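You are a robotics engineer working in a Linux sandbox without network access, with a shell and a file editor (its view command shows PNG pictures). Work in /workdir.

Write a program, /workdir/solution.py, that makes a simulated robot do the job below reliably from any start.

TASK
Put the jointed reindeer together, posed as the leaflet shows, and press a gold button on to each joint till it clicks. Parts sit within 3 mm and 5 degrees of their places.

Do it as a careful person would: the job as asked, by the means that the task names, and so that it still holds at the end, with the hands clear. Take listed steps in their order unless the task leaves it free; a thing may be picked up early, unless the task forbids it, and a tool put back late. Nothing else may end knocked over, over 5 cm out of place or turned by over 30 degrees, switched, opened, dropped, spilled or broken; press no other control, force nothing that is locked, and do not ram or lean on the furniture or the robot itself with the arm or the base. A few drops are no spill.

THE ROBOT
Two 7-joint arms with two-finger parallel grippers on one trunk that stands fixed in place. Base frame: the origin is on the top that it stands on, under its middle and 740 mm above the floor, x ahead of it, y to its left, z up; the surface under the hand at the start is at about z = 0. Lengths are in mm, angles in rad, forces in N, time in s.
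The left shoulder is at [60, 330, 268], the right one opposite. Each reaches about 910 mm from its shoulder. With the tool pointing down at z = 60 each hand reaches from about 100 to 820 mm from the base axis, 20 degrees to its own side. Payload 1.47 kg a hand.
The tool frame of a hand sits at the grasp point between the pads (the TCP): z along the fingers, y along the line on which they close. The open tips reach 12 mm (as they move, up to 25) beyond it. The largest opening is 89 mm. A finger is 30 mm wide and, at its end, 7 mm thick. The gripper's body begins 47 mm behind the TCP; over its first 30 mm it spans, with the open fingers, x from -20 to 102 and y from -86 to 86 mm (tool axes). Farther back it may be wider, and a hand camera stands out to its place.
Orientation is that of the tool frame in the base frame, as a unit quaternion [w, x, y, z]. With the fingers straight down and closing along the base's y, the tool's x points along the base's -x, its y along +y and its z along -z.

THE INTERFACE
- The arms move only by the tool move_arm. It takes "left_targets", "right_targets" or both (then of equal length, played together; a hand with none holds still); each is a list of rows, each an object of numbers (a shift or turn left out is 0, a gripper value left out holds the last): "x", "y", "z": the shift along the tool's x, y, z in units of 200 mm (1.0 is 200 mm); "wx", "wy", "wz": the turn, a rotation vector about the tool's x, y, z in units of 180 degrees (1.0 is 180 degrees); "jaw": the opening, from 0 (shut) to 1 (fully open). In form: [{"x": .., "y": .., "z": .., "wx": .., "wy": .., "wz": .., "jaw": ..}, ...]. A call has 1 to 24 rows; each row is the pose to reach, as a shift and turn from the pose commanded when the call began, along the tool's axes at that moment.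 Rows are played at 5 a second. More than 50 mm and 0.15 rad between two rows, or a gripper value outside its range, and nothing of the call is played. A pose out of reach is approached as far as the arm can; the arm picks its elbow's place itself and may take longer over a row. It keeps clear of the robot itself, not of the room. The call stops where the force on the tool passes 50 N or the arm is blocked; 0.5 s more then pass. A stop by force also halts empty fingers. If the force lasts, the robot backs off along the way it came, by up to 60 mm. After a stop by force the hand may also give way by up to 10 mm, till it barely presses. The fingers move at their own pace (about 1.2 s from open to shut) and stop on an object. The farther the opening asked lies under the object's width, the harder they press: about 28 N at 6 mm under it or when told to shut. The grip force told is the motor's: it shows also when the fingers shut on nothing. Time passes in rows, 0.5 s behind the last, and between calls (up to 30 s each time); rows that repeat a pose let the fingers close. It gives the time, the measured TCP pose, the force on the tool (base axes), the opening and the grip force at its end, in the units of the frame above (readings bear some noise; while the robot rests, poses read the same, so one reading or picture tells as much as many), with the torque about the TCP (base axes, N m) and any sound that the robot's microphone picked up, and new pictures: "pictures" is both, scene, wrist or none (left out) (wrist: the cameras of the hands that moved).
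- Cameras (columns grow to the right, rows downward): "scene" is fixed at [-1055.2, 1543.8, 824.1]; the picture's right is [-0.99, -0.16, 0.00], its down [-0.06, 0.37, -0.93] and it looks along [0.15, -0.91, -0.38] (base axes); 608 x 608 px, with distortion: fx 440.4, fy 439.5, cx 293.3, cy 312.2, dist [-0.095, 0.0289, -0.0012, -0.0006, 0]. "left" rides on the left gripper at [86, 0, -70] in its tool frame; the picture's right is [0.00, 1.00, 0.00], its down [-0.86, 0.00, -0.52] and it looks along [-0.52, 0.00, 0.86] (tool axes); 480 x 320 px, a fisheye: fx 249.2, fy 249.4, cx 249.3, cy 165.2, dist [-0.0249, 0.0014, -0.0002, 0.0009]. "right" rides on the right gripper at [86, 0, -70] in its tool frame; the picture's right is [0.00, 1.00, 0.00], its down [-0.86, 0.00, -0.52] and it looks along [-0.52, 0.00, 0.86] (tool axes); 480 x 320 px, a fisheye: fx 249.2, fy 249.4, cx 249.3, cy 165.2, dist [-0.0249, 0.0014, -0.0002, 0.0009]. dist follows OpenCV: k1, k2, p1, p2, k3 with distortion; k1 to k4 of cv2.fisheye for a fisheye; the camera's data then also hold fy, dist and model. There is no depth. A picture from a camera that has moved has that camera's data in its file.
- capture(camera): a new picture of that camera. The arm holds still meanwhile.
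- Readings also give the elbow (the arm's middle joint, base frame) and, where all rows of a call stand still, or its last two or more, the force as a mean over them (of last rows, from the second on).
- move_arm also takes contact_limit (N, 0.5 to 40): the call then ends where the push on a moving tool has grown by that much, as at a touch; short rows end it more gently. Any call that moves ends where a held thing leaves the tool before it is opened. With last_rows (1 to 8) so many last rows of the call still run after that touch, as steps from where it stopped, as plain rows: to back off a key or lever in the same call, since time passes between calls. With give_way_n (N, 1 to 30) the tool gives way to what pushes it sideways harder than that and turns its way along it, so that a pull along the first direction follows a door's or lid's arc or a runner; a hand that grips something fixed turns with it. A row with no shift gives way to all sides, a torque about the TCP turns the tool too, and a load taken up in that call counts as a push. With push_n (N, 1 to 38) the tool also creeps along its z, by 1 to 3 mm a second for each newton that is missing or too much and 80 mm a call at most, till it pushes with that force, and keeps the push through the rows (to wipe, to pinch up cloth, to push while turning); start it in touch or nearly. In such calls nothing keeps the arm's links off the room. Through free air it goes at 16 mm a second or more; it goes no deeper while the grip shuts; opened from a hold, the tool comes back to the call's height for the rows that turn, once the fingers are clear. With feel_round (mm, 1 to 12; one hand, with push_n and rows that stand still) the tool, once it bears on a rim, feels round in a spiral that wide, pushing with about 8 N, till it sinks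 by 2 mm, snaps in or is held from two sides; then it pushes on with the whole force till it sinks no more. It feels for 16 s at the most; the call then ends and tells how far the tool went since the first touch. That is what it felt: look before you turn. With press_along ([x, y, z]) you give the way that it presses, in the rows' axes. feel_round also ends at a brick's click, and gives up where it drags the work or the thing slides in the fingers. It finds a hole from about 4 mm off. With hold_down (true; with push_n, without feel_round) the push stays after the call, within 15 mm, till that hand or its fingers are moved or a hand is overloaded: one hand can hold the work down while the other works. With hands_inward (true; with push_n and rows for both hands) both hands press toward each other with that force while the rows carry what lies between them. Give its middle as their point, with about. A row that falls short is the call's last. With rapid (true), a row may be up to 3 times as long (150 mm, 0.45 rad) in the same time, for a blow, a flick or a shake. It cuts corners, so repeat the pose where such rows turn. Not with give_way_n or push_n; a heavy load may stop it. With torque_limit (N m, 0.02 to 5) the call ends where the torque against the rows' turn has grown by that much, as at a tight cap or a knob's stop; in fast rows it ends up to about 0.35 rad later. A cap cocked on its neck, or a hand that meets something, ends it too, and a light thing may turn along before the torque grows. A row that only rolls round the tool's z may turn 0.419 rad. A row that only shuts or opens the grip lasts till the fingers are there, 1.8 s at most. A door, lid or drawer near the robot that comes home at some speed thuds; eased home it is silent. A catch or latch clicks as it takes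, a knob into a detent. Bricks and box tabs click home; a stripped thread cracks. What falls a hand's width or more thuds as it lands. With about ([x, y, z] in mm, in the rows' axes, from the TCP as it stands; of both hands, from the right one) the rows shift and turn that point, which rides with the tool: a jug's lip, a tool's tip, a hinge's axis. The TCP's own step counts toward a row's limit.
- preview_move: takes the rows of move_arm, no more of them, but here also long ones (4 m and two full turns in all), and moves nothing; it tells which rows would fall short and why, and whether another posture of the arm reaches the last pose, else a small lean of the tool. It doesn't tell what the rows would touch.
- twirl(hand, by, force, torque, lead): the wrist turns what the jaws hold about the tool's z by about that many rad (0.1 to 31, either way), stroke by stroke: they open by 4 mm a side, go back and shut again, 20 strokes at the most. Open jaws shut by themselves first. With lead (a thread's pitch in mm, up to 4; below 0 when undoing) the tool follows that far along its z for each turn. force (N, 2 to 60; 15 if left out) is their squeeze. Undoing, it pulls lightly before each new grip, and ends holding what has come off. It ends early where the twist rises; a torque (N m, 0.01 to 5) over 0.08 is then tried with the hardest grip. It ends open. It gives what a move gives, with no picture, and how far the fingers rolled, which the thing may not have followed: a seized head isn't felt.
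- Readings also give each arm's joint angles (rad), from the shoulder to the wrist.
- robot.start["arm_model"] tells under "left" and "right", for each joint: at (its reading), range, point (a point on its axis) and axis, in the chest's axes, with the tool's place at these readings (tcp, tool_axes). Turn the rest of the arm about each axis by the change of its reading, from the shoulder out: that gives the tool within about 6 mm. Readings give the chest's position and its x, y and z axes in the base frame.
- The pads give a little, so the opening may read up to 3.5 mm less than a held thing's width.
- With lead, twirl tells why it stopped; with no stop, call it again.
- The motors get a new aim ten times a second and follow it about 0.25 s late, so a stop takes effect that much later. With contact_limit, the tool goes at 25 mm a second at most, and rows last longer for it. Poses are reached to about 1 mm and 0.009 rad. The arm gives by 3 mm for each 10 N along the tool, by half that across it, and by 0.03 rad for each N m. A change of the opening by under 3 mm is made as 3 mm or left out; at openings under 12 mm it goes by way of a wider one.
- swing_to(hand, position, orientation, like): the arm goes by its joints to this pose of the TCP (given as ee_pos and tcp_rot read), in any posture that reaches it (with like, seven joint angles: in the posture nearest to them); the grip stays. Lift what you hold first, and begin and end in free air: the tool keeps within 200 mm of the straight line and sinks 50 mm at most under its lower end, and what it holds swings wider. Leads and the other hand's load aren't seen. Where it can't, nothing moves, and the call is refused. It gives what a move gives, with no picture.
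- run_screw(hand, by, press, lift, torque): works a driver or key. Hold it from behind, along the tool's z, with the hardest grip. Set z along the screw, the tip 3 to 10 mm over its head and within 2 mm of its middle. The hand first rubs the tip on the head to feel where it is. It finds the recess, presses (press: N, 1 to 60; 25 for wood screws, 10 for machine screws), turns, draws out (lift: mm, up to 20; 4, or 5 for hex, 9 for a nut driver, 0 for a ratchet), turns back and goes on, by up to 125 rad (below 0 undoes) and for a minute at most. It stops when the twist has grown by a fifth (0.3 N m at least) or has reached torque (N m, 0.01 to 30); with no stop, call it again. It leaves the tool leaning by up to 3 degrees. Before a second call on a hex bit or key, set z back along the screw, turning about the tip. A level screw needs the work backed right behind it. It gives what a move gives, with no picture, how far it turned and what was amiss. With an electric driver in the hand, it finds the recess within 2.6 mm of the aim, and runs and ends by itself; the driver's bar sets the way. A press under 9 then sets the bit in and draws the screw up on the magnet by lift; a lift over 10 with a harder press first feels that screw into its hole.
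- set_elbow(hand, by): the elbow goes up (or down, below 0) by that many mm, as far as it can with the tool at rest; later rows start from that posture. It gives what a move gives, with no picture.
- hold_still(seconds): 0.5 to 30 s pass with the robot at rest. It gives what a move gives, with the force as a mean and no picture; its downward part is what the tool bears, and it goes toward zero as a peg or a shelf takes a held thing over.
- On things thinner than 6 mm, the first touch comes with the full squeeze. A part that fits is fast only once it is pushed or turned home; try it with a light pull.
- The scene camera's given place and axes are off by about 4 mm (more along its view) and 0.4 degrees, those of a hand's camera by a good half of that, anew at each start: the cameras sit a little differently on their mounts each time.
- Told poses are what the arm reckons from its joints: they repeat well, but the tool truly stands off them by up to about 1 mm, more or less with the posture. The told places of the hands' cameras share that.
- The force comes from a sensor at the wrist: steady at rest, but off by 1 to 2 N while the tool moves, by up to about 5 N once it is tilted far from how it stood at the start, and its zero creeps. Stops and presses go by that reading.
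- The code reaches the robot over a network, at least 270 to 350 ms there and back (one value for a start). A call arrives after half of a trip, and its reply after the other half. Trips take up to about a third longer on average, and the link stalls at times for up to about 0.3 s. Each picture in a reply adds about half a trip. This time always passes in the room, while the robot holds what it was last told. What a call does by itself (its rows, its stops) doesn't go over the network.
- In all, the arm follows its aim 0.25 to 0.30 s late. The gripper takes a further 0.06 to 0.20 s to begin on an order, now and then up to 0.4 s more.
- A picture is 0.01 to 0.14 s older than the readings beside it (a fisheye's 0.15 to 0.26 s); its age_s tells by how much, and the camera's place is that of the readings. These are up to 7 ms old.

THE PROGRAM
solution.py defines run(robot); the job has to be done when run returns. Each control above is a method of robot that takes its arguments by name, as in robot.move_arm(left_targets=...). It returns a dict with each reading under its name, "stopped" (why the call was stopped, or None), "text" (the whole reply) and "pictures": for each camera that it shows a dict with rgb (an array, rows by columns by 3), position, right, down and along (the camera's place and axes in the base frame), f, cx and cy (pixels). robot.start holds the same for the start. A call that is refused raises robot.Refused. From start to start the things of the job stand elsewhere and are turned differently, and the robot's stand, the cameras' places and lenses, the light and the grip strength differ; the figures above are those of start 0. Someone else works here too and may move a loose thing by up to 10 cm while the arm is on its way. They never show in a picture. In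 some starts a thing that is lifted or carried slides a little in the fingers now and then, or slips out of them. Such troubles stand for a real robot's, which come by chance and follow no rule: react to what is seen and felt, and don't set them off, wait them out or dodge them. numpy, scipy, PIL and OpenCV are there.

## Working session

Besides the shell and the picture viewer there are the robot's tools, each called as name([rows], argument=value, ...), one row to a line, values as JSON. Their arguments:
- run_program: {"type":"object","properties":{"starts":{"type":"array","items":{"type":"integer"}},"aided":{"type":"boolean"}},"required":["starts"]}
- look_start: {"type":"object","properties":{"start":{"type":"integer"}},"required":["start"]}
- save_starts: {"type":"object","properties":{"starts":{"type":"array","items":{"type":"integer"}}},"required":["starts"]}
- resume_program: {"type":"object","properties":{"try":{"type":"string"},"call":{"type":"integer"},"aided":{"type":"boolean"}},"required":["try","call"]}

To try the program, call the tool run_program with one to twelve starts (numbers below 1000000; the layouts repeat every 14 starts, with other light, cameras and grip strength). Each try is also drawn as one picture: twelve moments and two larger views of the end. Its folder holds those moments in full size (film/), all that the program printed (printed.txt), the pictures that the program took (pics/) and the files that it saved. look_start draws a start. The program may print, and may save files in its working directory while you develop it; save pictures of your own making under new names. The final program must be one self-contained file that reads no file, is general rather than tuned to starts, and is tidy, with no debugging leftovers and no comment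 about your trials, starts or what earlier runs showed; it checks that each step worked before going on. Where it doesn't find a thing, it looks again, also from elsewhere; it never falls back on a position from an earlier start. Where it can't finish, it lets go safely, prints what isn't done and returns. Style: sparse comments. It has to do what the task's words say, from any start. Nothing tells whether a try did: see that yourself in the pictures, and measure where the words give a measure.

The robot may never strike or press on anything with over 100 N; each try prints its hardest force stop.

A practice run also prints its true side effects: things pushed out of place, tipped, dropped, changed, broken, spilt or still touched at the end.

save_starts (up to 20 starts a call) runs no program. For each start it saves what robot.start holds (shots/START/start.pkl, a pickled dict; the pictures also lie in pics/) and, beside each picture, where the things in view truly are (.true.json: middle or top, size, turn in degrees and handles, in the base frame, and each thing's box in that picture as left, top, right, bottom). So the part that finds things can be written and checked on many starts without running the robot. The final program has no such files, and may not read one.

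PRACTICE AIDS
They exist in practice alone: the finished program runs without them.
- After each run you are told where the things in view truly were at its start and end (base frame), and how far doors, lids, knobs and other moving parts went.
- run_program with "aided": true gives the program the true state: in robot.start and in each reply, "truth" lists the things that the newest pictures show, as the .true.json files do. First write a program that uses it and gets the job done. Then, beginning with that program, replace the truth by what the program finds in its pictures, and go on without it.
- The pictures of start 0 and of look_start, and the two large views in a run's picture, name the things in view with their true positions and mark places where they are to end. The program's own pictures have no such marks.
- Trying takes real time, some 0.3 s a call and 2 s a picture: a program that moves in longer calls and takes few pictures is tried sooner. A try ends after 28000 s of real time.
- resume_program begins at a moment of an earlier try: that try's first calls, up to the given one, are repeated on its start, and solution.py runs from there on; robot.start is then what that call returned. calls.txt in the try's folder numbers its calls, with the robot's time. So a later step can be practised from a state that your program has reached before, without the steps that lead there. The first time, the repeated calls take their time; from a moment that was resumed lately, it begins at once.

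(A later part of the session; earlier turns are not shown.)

View /tmp/m_right.png

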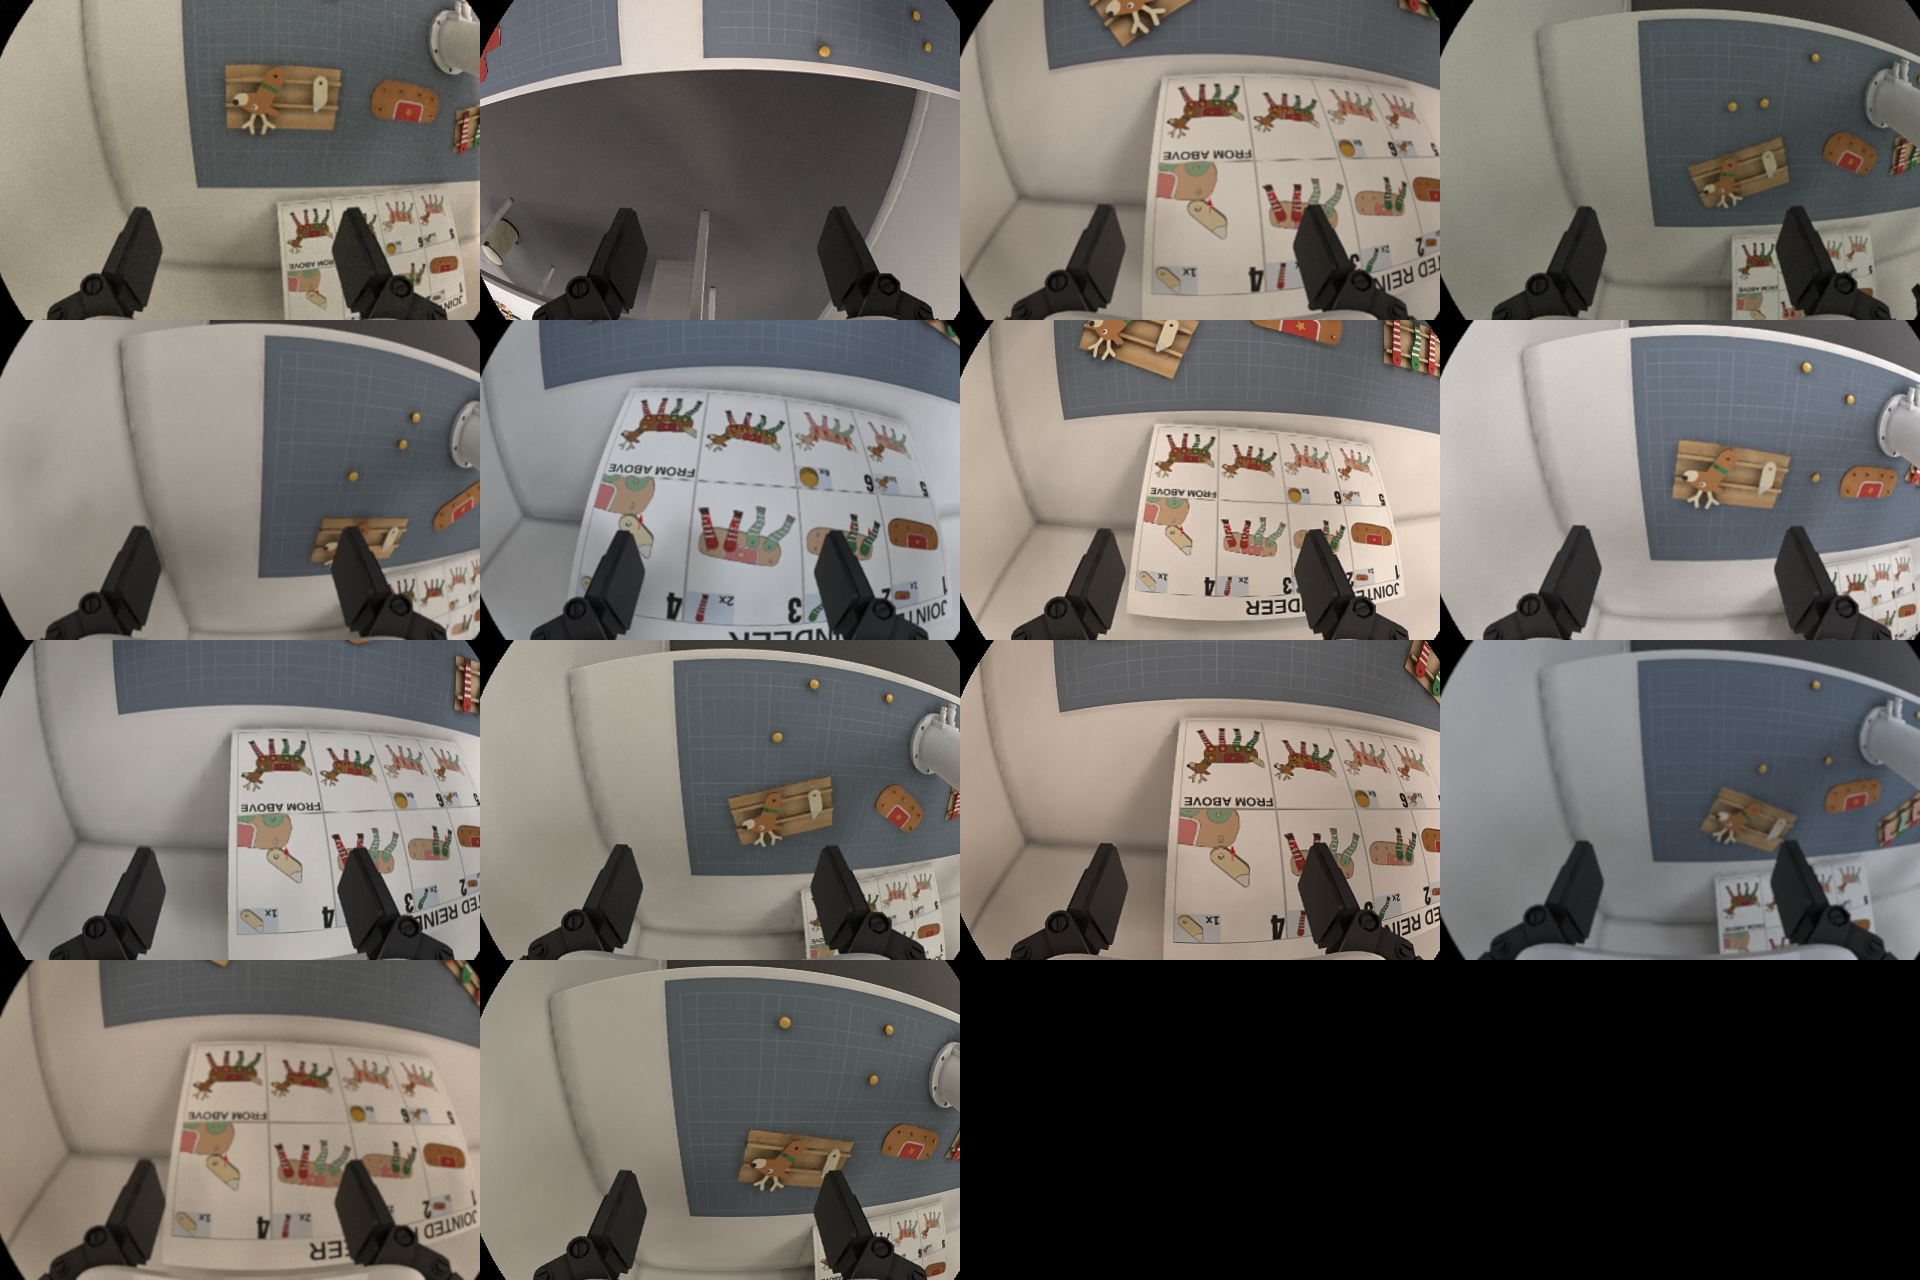

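View /tmp/m_left.png

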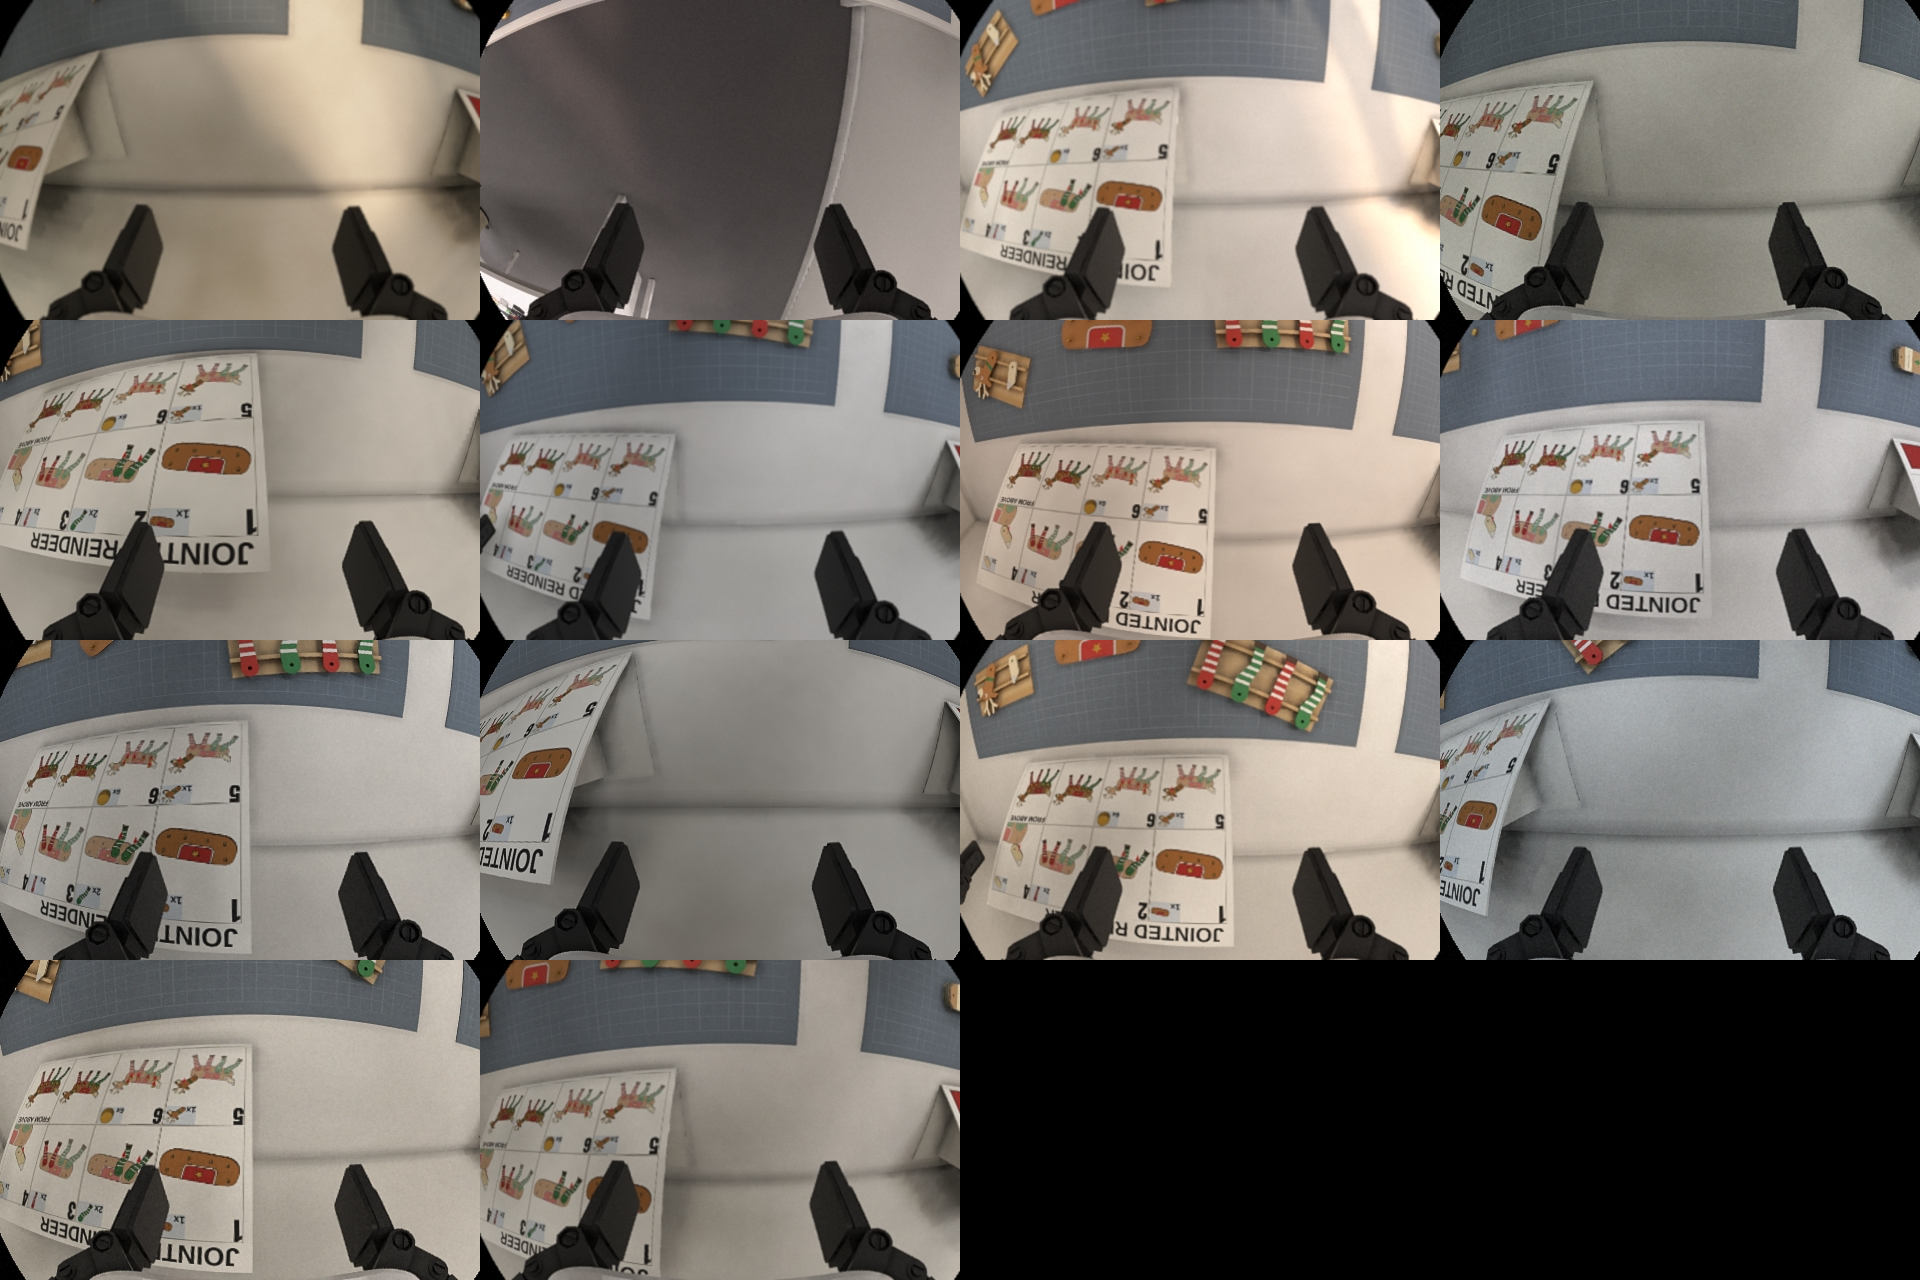

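View /tmp/m_scene.png

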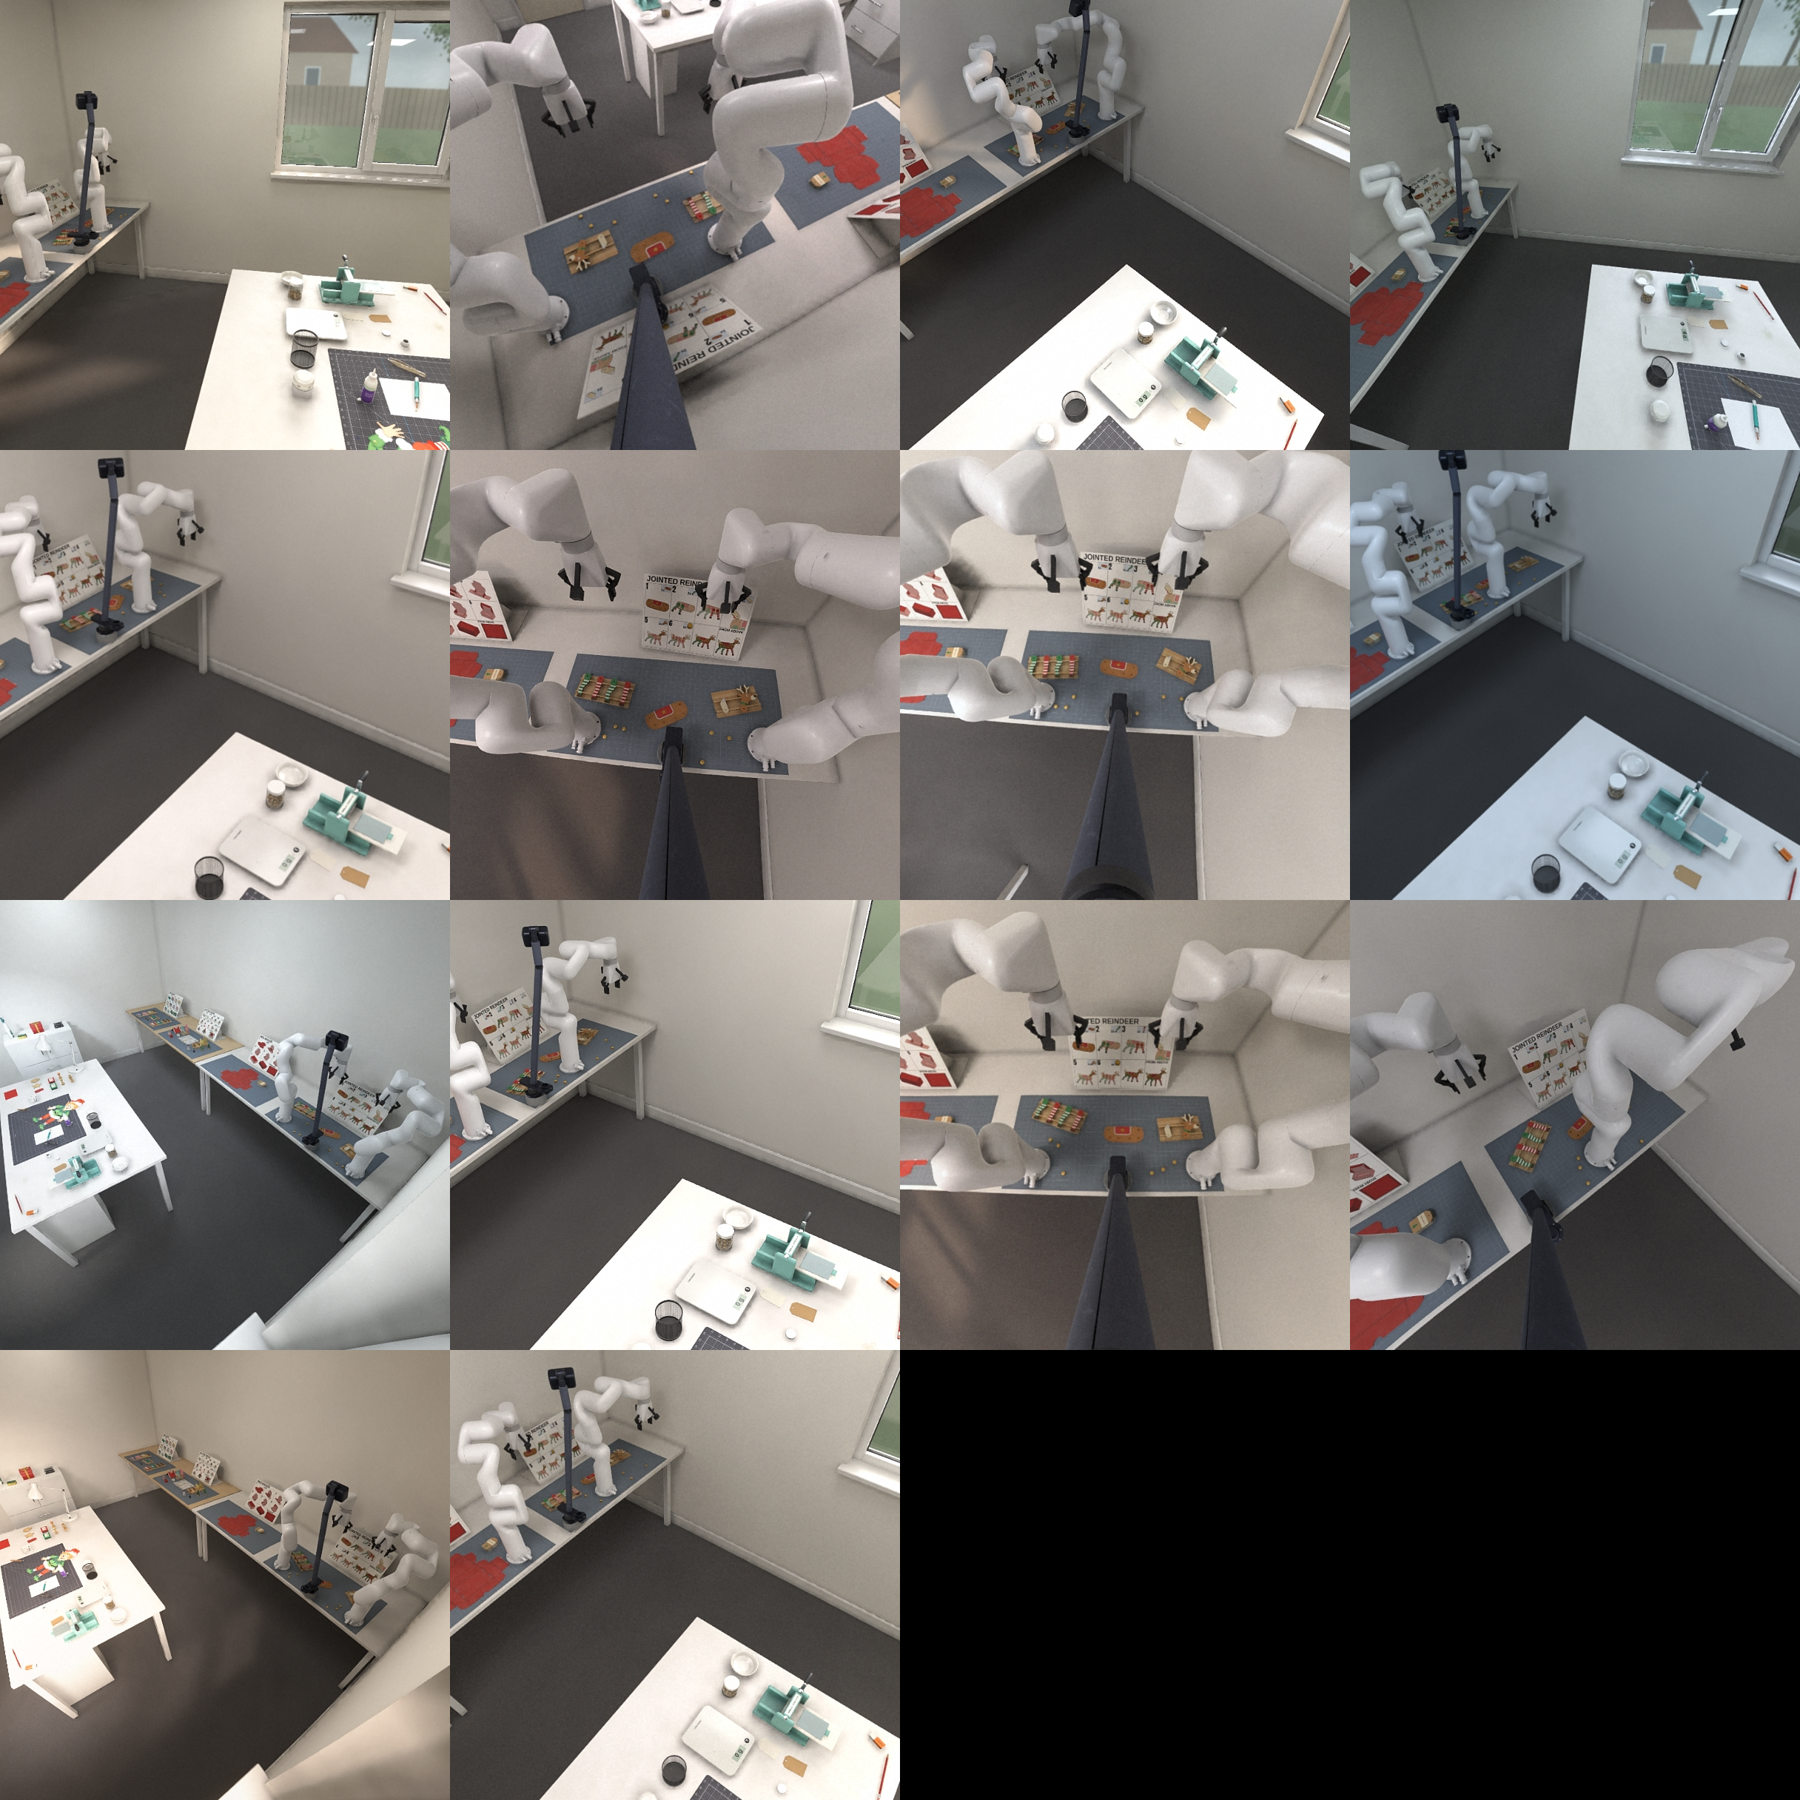

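look_start(start=6)

```text
time: 0.0
left_ee_pos: [347.0, 180.7, 328.6]
left_tcp_rot: [0.0, 0.001, 1.0, 0.002]
left_ft_force: [0.0, 0.0, 0.0]
left_ft_torque: [0.0, 0.0, 0.0]
left_grip_width: 88.7
left_grip_force: 0.0
left_joint angles: [0.922, -0.564, -0.326, 2.236, -0.176, 1.449, -2.478]
left_elbow: [4.1, 431.1, 541.9]
right_ee_pos: [368.2, -134.0, 339.2]
right_tcp_rot: [0.0, 0.0, 1.0, 0.0]
right_ft_force: [0.0, 0.0, 0.0]
right_ft_torque: [0.0, 0.0, 0.0]
right_grip_width: 88.7
right_grip_force: 0.0
right_joint angles: [1.059, -0.421, -0.389, 2.098, -0.157, 1.438, -2.421]
right_elbow: [40.0, -406.0, 555.0]
chest position: [-0.1, -0.2, 268.1]
chest axes: [[1.0, -0.0002, 0.0], [0.0002, 1.0, 0.0], [0.0, 0.0, 1.0]]
head pan, tilt: [0.058, 1.251]
pictures: runs/002_start6/pics/000_scene.png, runs/002_start6/pics/000_right.png, runs/002_start6/pics/000_left.png
```

View /workdir/runs/002_start6/pics/000_scene.png

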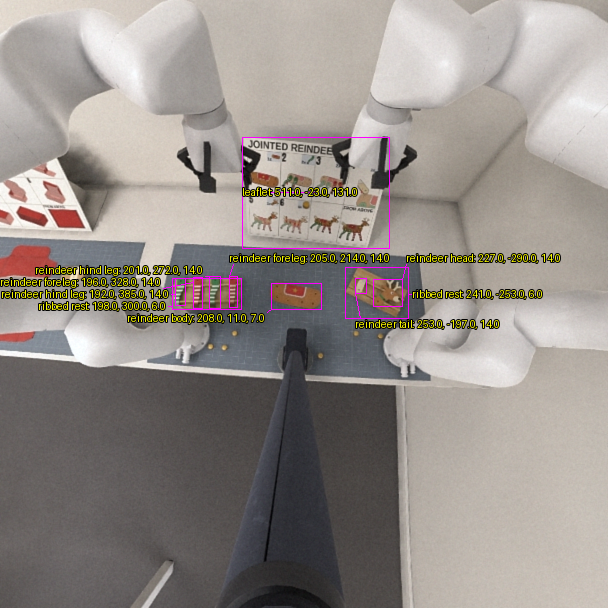

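```bash
cd /workdir; python3 -c "
import pickle,json
for s in range(14):
    d=pickle.load(open(f'shots/{s}/start.pkl','rb'))
    print(s,d['left_joint angles'],d['right_joint angles'],[k for k in d if 'head' in k])
    for c in ['left','right']:
        p=d['pictures'][c]; print('   ',c,p['f'],p['fy'],p['cx'],p['cy'],p['dist'],p['rgb'].shape,p['position']-d[c+'_ee_pos'],p['along'],p['right'])
"; ls runs runs/*
```

```text
0 [0.48, 0.154, 0.23, 1.7, -0.035, 1.292, -2.424] [-1.189, -0.271, -0.052, 2.077, -0.014, 1.333, 1.906] []
    left 249.2 249.4 249.3 165.2 [-0.0249  0.0014 -0.0002  0.0009] (320, 480, 3) [-86.3   0.4  70.9] [ 0.5184 -0.0032 -0.8551] [ 0.0012  1.     -0.003 ]
    right 249.2 249.4 249.3 165.2 [-0.0249  0.0014 -0.0002  0.0009] (320, 480, 3) [-86.1  -0.5  69.5] [ 0.5189 -0.0042 -0.8549] [ 0.0019  1.     -0.0037]
1 [0.183, 0.449, 0.51, 1.482, -0.223, 1.269, -2.424] [-1.251, -0.351, 0.813, 2.234, 0.276, 1.166, 2.559] ['head pan, tilt']
    left 249.2 249.4 249.3 165.2 [-0.0249  0.0014 -0.0002  0.0009] (320, 480, 3) [-86.5  -0.4  70.5] [ 5.163e-01  2.000e-04 -8.564e-01] [-4.e-04  1.e+00 -0.e+00]
    right 249.2 249.4 249.3 165.2 [-0.0249  0.0014 -0.0002  0.0009] (320, 480, 3) [-85.9  -1.4  69.3] [ 0.517   0.0025 -0.856 ] [-3.9e-03  1.0e+00  6.0e-04]
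2 [1.119, -0.616, -0.63, 2.155, -0.347, 1.51, -2.538] [1.449, -0.365, -0.892, 2.129, -0.295, 1.26, -2.457] []
    left 249.2 249.4 249.3 165.2 [-0.0249  0.0014 -0.0002  0.0009] (320, 480, 3) [-86.3   0.9  70.7] [ 5.174e-01  2.000e-04 -8.558e-01] [-7.e-04  1.e+00 -2.e-04]
    right 249.2 249.4 249.3 165.2 [-0.0249  0.0014 -0.0002  0.0009] (320, 480, 3) [-86.6  -0.2  69.7] [ 0.5169  0.0011 -0.856 ] [9.0e-04 1.0e+00 1.7e-03]
3 [0.745, 0.358, 0.091, 1.541, -0.033, 1.243, -2.302] [-1.384, -0.267, -0.143, 2.046, -0.038, 1.363, 1.628] []
    left 249.2 249.4 249.3 165.2 [-0.0249  0.0014 -0.0002  0.0009] (320, 480, 3) [-85.3  -0.8  70.4] [ 0.5171 -0.0013 -0.8559] [ 1.2e-03  1.0e+00 -8.0e-04]
    right 249.2 249.4 249.3 165.2 [-0.0249  0.0014 -0.0002  0.0009] (320, 480, 3) [-85.    0.   69.4] [ 0.5166  0.0014 -0.8563] [0.0015 1.     0.0025]
4 [0.457, 0.216, 0.312, 1.517, -0.066, 1.419, -2.37] [-1.56, -0.234, 0.01, 2.264, 0.002, 1.114, 1.59] []
    left 249.2 249.4 249.3 165.2 [-0.0249  0.0014 -0.0002  0.0009] (320, 480, 3) [-86.4   0.6  70.8] [ 5.162e-01 -6.000e-04 -8.566e-01] [ 3.e-04  1.e+00 -5.e-04]
    right 249.2 249.4 249.3 165.2 [-0.0249  0.0014 -0.0002  0.0009] (320, 480, 3) [-86.3  -0.1  69.7] [ 5.164e-01 -4.000e-04 -8.563e-01] [-0.e+00  1.e+00 -4.e-04]
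5 [1.108, -0.677, -0.621, 2.169, -0.374, 1.553, -2.536] [0.562, -0.098, -0.047, 2.051, -0.007, 1.187, -2.625] ['head pan, tilt']
    left 249.2 249.4 249.3 165.2 [-0.0249  0.0014 -0.0002  0.0009] (320, 480, 3) [-84.6   0.3  70.8] [ 5.185e-01 -5.000e-04 -8.551e-01] [1.8e-03 1.0e+00 4.0e-04]
    right 249.2 249.4 249.3 165.2 [-0.0249  0.0014 -0.0002  0.0009] (320, 480, 3) [-85.2   0.9  69.4] [ 5.190e-01 -4.000e-04 -8.548e-01] [-7.e-04  1.e+00 -1.e-03]
6 [0.922, -0.564, -0.326, 2.236, -0.176, 1.449, -2.478] [1.059, -0.421, -0.389, 2.098, -0.157, 1.438, -2.421] ['head pan, tilt']
    left 249.2 249.4 249.3 165.2 [-0.0249  0.0014 -0.0002  0.0009] (320, 480, 3) [-84.5  -0.4  70.4] [ 5.150e-01  1.000e-04 -8.572e-01] [0.0041 1.     0.0026]
    right 249.2 249.4 249.3 165.2 [-0.0249  0.0014 -0.0002  0.0009] (320, 480, 3) [-85.1   0.8  69.4] [ 0.5163 -0.0015 -0.8564] [ 2.7e-03  1.0e+00 -2.0e-04]
7 [0.806, 0.133, 0.093, 1.562, -0.012, 1.447, -2.244] [-1.538, -0.26, -0.01, 2.159, -0.003, 1.243, 1.593] []
    left 249.2 249.4 249.3 165.2 [-0.0249  0.0014 -0.0002  0.0009] (320, 480, 3) [-85.3  -0.6  70.8] [ 5.183e-01 -7.000e-04 -8.551e-01] [ 2.e-04  1.e+00 -6.e-04]
    right 249.2 249.4 249.3 165.2 [-0.0249  0.0014 -0.0002  0.0009] (320, 480, 3) [-84.6  -0.2  69.6] [ 5.184e-01 -5.000e-04 -8.551e-01] [-0.0016  1.     -0.0015]
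8 [1.234, -0.457, -0.723, 2.157, -0.304, 1.349, -2.508] [1.395, -0.557, -0.84, 2.18, -0.412, 1.374, -2.419] []
    left 249.2 249.4 249.3 165.2 [-0.0249  0.0014 -0.0002  0.0009] (320, 480, 3) [-86.8   0.   70.5] [ 5.178e-01  1.000e-04 -8.555e-01] [9.e-04 1.e+00 7.e-04]
    right 249.2 249.4 249.3 165.2 [-0.0249  0.0014 -0.0002  0.0009] (320, 480, 3) [-86.   -0.8  69.7] [ 5.178e-01  5.000e-04 -8.555e-01] [6.e-04 1.e+00 9.e-04]
9 [0.335, 0.34, 0.377, 1.496, -0.127, 1.33, -2.419] [-1.482, -0.265, -0.059, 2.117, -0.017, 1.29, 1.606] []
    left 249.2 249.4 249.3 165.2 [-0.0249  0.0014 -0.0002  0.0009] (320, 480, 3) [-84.8  -0.3  70.9] [ 0.5161  0.0023 -0.8565] [-3.1e-03  1.0e+00  9.0e-04]
    right 249.2 249.4 249.3 165.2 [-0.0249  0.0014 -0.0002  0.0009] (320, 480, 3) [-85.1   0.1  69.5] [ 0.5158  0.0017 -0.8567] [-2.5e-03  1.0e+00  5.0e-04]
10 [1.079, -0.545, -0.426, 2.178, -0.218, 1.47, -2.412] [1.433, -0.454, -0.888, 2.189, -0.363, 1.272, -2.433] ['head pan, tilt']
    left 249.2 249.4 249.3 165.2 [-0.0249  0.0014 -0.0002  0.0009] (320, 480, 3) [-86.3   0.   70.5] [ 0.517   0.0021 -0.856 ] [-9.0e-04  1.0e+00  1.9e-03]
    right 249.2 249.4 249.3 165.2 [-0.0249  0.0014 -0.0002  0.0009] (320, 480, 3) [-85.9  -0.8  69.9] [ 0.517   0.0023 -0.856 ] [-8.0e-04  1.0e+00  2.3e-03]
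11 [0.559, 0.25, 0.225, 1.606, -0.058, 1.293, -2.351] [-1.531, -0.265, -0.016, 2.012, -0.005, 1.395, 1.595] ['head pan, tilt']
    left 249.2 249.4 249.3 165.2 [-0.0249  0.0014 -0.0002  0.0009] (320, 480, 3) [-84.8   0.5  70.5] [ 0.5157 -0.0009 -0.8567] [2.3e-03 1.0e+00 3.0e-04]
    right 249.2 249.4 249.3 165.2 [-0.0249  0.0014 -0.0002  0.0009] (320, 480, 3) [-85.3   0.7  69.5] [ 5.156e-01  1.000e-04 -8.568e-01] [1.3e-03 1.0e+00 7.0e-04]
12 [0.693, -0.239, -0.241, 2.089, -0.061, 1.286, -2.667] [1.438, -0.424, -0.864, 2.089, -0.326, 1.347, -2.443] []
    left 249.2 249.4 249.3 165.2 [-0.0249  0.0014 -0.0002  0.0009] (320, 480, 3) [-85.4   0.3  70.8] [ 0.5173  0.0012 -0.8558] [0.0029 1.     0.0032]
    right 249.2 249.4 249.3 165.2 [-0.0249  0.0014 -0.0002  0.0009] (320, 480, 3) [-86.3   0.7  69.4] [ 5.183e-01 -6.000e-04 -8.552e-01] [0.0028 1.     0.001 ]
13 [0.764, 0.086, 0.101, 1.785, -0.009, 1.272, -2.274] [-1.56, -0.239, 0.01, 2.251, 0.003, 1.127, 1.588] []
    left 249.2 249.4 249.3 165.2 [-0.0249  0.0014 -0.0002  0.0009] (320, 480, 3) [-86.2   0.1  70.4] [ 5.180e-01  2.000e-04 -8.554e-01] [1.e-04 1.e+00 4.e-04]
    right 249.2 249.4 249.3 165.2 [-0.0249  0.0014 -0.0002  0.0009] (320, 480, 3) [-86.1  -0.2  69.8] [ 5.192e-01  1.000e-04 -8.546e-01] [-5.e-04  1.e+00 -3.e-04]
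runs:
002_start6

runs/002_start6:
pics
```

```bash
mkdir -p /workdir/dev && cd /workdir/dev && cat > base.py <<'EOF'
import numpy as np, pickle
from scipy.spatial.transform import Rotation as Rot
DOWN = np.array([[-1.,0,0],[0,1,0],[0,0,-1]])
def rz(a): return Rot.from_rotvec([0,0,a]).as_matrix()
def ry(a): return Rot.from_rotvec([0,a,0]).as_matrix()
def rx(a): return Rot.from_rotvec([a,0,0]).as_matrix()
def q2R(q): return Rot.from_quat([q[1],q[2],q[3],q[0]]).as_matrix()
CAM=np.array([86.,0,-70]); ALONG=np.array([-0.517,0,0.856])
class Arm:
    def __init__(s,robot,side):
        s.r=robot; s.side=side; s.take(robot.start); s.cp=s.p.copy(); s.cR=s.R.copy()
    def take(s,d):
        s.d=d; s.p=np.array(d[s.side+'_ee_pos']); s.R=q2R(d[s.side+'_tcp_rot']); s.q=np.array(d[s.side+'_joint angles'])
        s.f=np.array(d[s.side+'_ft_force']); s.w=d[s.side+'_grip_width']
    def rows(s,p,R,jaw=None,step=45,astep=0.14):
        d=s.cR.T@(np.array(p,float)-s.cp); w=Rot.from_matrix(s.cR.T@R).as_rotvec()
        n=max(1,int(np.ceil(max(np.linalg.norm(d)/step,np.linalg.norm(w)/astep))))
        out=[]
        for i in range(1,n+1):
            a=d*i/n/200; b=w*i/n/np.pi
            r=dict(x=a[0],y=a[1],z=a[2],wx=b[0],wy=b[1],wz=b[2])
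            if jaw is not None: r['jaw']=jaw
            out.append({k:float(v) for k,v in r.items()})
        return out
    def go(s,p,R=None,jaw=None,step=45,hold=0,**kw):
        R=s.cR if R is None else R; p=np.array(p,float)
        rows=s.rows(p,R,jaw,step)
        if len(rows)+hold>24:
            s.go((s.cp+p)/2,s.cR@Rot.from_rotvec(Rot.from_matrix(s.cR.T@R).as_rotvec()/2).as_matrix(),jaw,step)
            return s.go(p,R,jaw,step,hold,**kw)
        d=s.r.move_arm(**{s.side+'_targets':rows+[rows[-1]]*hold},**kw); s.take(d)
        s.cp,s.cR=p,R
        e=s.p-p
        print(s.side,'go',p.round(1),'err',e.round(1),np.round(Rot.from_matrix(s.R@R.T).as_rotvec(),3),'q',s.q,'f',s.f,'w',s.w,d['stopped'],'|',extra(d))
        if d['stopped'] or np.linalg.norm(e)>5: s.cp,s.cR=s.p.copy(),s.R.copy()
        return d
    def look(s,target,R,dist):
        s.go(np.array(target)-R@(CAM+ALONG*dist),R,hold=1)
        return s.r.capture(camera=s.side)
def extra(d):
    return ' / '.join(l for l in d['text'].split('\n') if not l.startswith(('left_','right_','chest','head pan','truth')))[:600]
EOF
cat > e1.py <<'EOF'
def run(robot):
    L=Arm(robot,'left'); R=Arm(robot,'right')
    print(robot.start.get('truth'))
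    L.go([300,400,330])
    yaw=np.radians(-4)
    Rl=rz(yaw)@ry(-np.radians(30))@DOWN
    c=np.array([470,-20,135.])
    R.go([300,-60,330])
    R.go([250,-20,250],Rl)
    R.look(c+[0,0,20],Rl,330)
    up=rz(yaw)@np.array([np.sin(.42),0,np.cos(.42)]); lf=rz(yaw)@np.array([0,1.,0])
    for v in (60,-60):
        for u in (150,50,-50,-150):
            R.look(c+up*v+lf*u,Rl,160)
    R.go([250,-100,250],DOWN)
    Rv=ry(np.radians(31))@DOWN
    for t in ([208,11,5],[227,-290,16],[253,-197,16]):
        for Rr in (rz(np.pi/2)@DOWN,rz(np.pi/2)@Rv):
            R.look(t,Rr,170)
    R.go([300,-300,300])
    for t in ([201,272,16],[205,214,16],[71,189,10]):
        for Rr in (rz(-np.pi/2)@DOWN,rz(-np.pi/2)@Rv):
            L.look(t,Rr,170)
EOF
cat base.py e1.py > ../solution.py
```

```text
(no output)
```

run_program(starts=[6], aided=true)

```text
start 6: the program ran to its end; ended at 60 s after 47 calls; force stops 0; side effects: pressed on wallx+ with the arm or base; picture: runs/003_start6/film.png
truly, at the start (base frame, mm): reindeer body middle [208.0, 11.0, 7.0], turned -98.0 degrees; reindeer hind leg middle [192.0, 385.0, 14.0], turned -85.0 degrees; reindeer hind leg middle [201.0, 272.0, 14.0], turned -85.0 degrees; reindeer foreleg middle [196.0, 328.0, 14.0], turned -85.0 degrees; reindeer foreleg middle [205.0, 214.0, 14.0], turned -85.0 degrees; reindeer tail middle [253.0, -197.0, 14.0], turned -115.0 degrees; reindeer head middle [227.0, -290.0, 14.0], turned -115.0 degrees; snap button middle [20.0, -75.0, 5.0], turned -105.0 degrees; snap button middle [71.0, 189.0, 5.0], turned -54.0 degrees; snap button middle [95.0, -182.0, 5.0], turned -53.0 degrees; snap button middle [25.0, 257.0, 5.0], turned -110.0 degrees; snap button middle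 [90.0, -257.0, 5.0], turned -89.0 degrees; snap button middle [25.0, 215.0, 5.0], turned -80.0 degrees; leaflet middle [511.0, -23.0, 131.0], turned -94.0 degrees; ribbed rest middle [198.0, 300.0, 6.0], turned 5.0 degrees; ribbed rest middle [241.0, -253.0, 6.0], turned -25.0 degrees
truly, at the end (base frame, mm): reindeer body middle [208.0, 11.0, 7.0], turned -98.0 degrees; reindeer hind leg middle [192.0, 385.0, 14.0], turned -85.0 degrees; reindeer hind leg middle [201.0, 272.0, 14.0], turned -85.0 degrees; reindeer foreleg middle [196.0, 328.0, 14.0], turned -85.0 degrees; reindeer foreleg middle [205.0, 214.0, 14.0], turned -85.0 degrees; reindeer tail middle [253.0, -197.0, 14.0], turned -115.0 degrees; reindeer head middle [227.0, -290.0, 14.0], turned -115.0 degrees; snap button middle [71.0, 189.0, 5.0], turned -54.0 degrees; snap button middle [25.0, 257.0, 5.0], turned -110.0 degrees; snap button middle [90.0, -257.0, 5.0], turned -89.0 degrees; snap button middle [25.0, 215.0, 5.0], turned -80.0 degrees; ribbed rest middle [198.0, 300.0, 6.0], turned 5.0 degrees; ribbed rest middle [241.0, -253.0, 6.0], turned -25.0 degrees; leaflet middle [511.0, -23.0, 131.0], turned -94.0 degrees
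e tool's z of: [6.283, -0.175] / hardest press of base, trunk or arm so far: 246 N / stops so far: 3
right go [ 300. -300.  300.] err [-0.6 -0.9 -0.5] [ 0.012 -0.003 -0.001] q [ 2.377 -1.518 -0.726  2.251 -0.763  2.672 -2.883] f [ 0.1  0.  -0.2] w 88.7 None | time: 45.4 / right joints allow a turn about the tool's z of: [6.283, -0.175] / hardest press of base, trunk or arm so far: 246 N / stops so far: 3
left go [201.  273.9  91.5] err [22.  26.  52.9] [0.006 0.    0.358] q [ 1.464 -2.019 -0.873  2.958 -0.955  2.136 -3.056] f [ 0.6  0.2 -0.2] w 88.7 None | time: 48.2 / left hand out of reach, approached as far as the arm can: row 10 (row 10: joint 2, 7 at its end (1 is at the shoulder); short by 17.0 mm and 0.087 rad) / left joints allow a turn about the tool's z of: [0.0, -0.698] / hardest press of base, trunk or arm so far: 246 N / stops so far: 3
left go [201.  234.7  81.7] err [0.1 0.7 0.1] [ 0.003 -0.003 -0.001] q [ 2.267 -1.356 -1.306  2.794 -1.056  1.967 -2.756] f [0.2 0.2 0.4] w 88.7 None | time: 50.8 / left joints allow a turn about the tool's z of: [0.524, -6.283] / hardest press of base, trunk or arm so far: 246 N / stops so far: 3
left go [205.  215.9  91.5] err [-0.9 -0.8  1.4] [ 0.    -0.003 -0.003] q [ 1.768 -2.021 -1.197  3.035 -1.251  2.056 -3.061] f [0.3 0.3 0.1] w 88.7 None | time: 53.2 / left joints allow a turn about the tool's z of: [0.0, -6.283] / hardest press of base, trunk or arm so far: 246 N / stops so far: 3
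left go [205.  176.7  81.7] err [-0.3 -0.  -0. ] [ 0.002  0.002 -0.002] q [ 2.567 -1.475 -1.381  2.608 -1.089  2.061 -2.604] f [0.3 0.2 0.4] w 88.7 None | time: 55.5 / left joints allow a turn about the tool's z of: [0.698, -6.283] / hardest press of base, trunk or arm so far: 246 N / stops so far: 3
left go [ 71.  190.9  85.5] err [39.  -3.6 -1.4] [ 0.161 -0.006 -0.006] q [ 2.295 -1.719 -1.168  3.037 -1.091  1.894 -2.499] f [0.  0.3 0. ] w 88.7 None | time: 57.4 / left hand out of reach, approached as far as the arm can: row 3 (row 3: the arm would meet the robot's body; short by 7.0 mm and 0.035 rad) / left joints allow a turn about the tool's z of: [0.698, 0.0] / hardest press of base, trunk or arm so far: 246 N / stops so far: 3
left go [ 71.  151.7  75.7] err [0.9 0.2 1. ] [0.003 0.005 0.002] q [ 2.932 -1.398 -1.428  2.665 -0.934  1.819 -2.22 ] f [0.3 0.1 0. ] w 88.7 None | time: 59.5 / left joints allow a turn about the tool's z of: [1.047, -6.109] / hardest press of base, trunk or arm so far: 246 N / stops so far: 3
```

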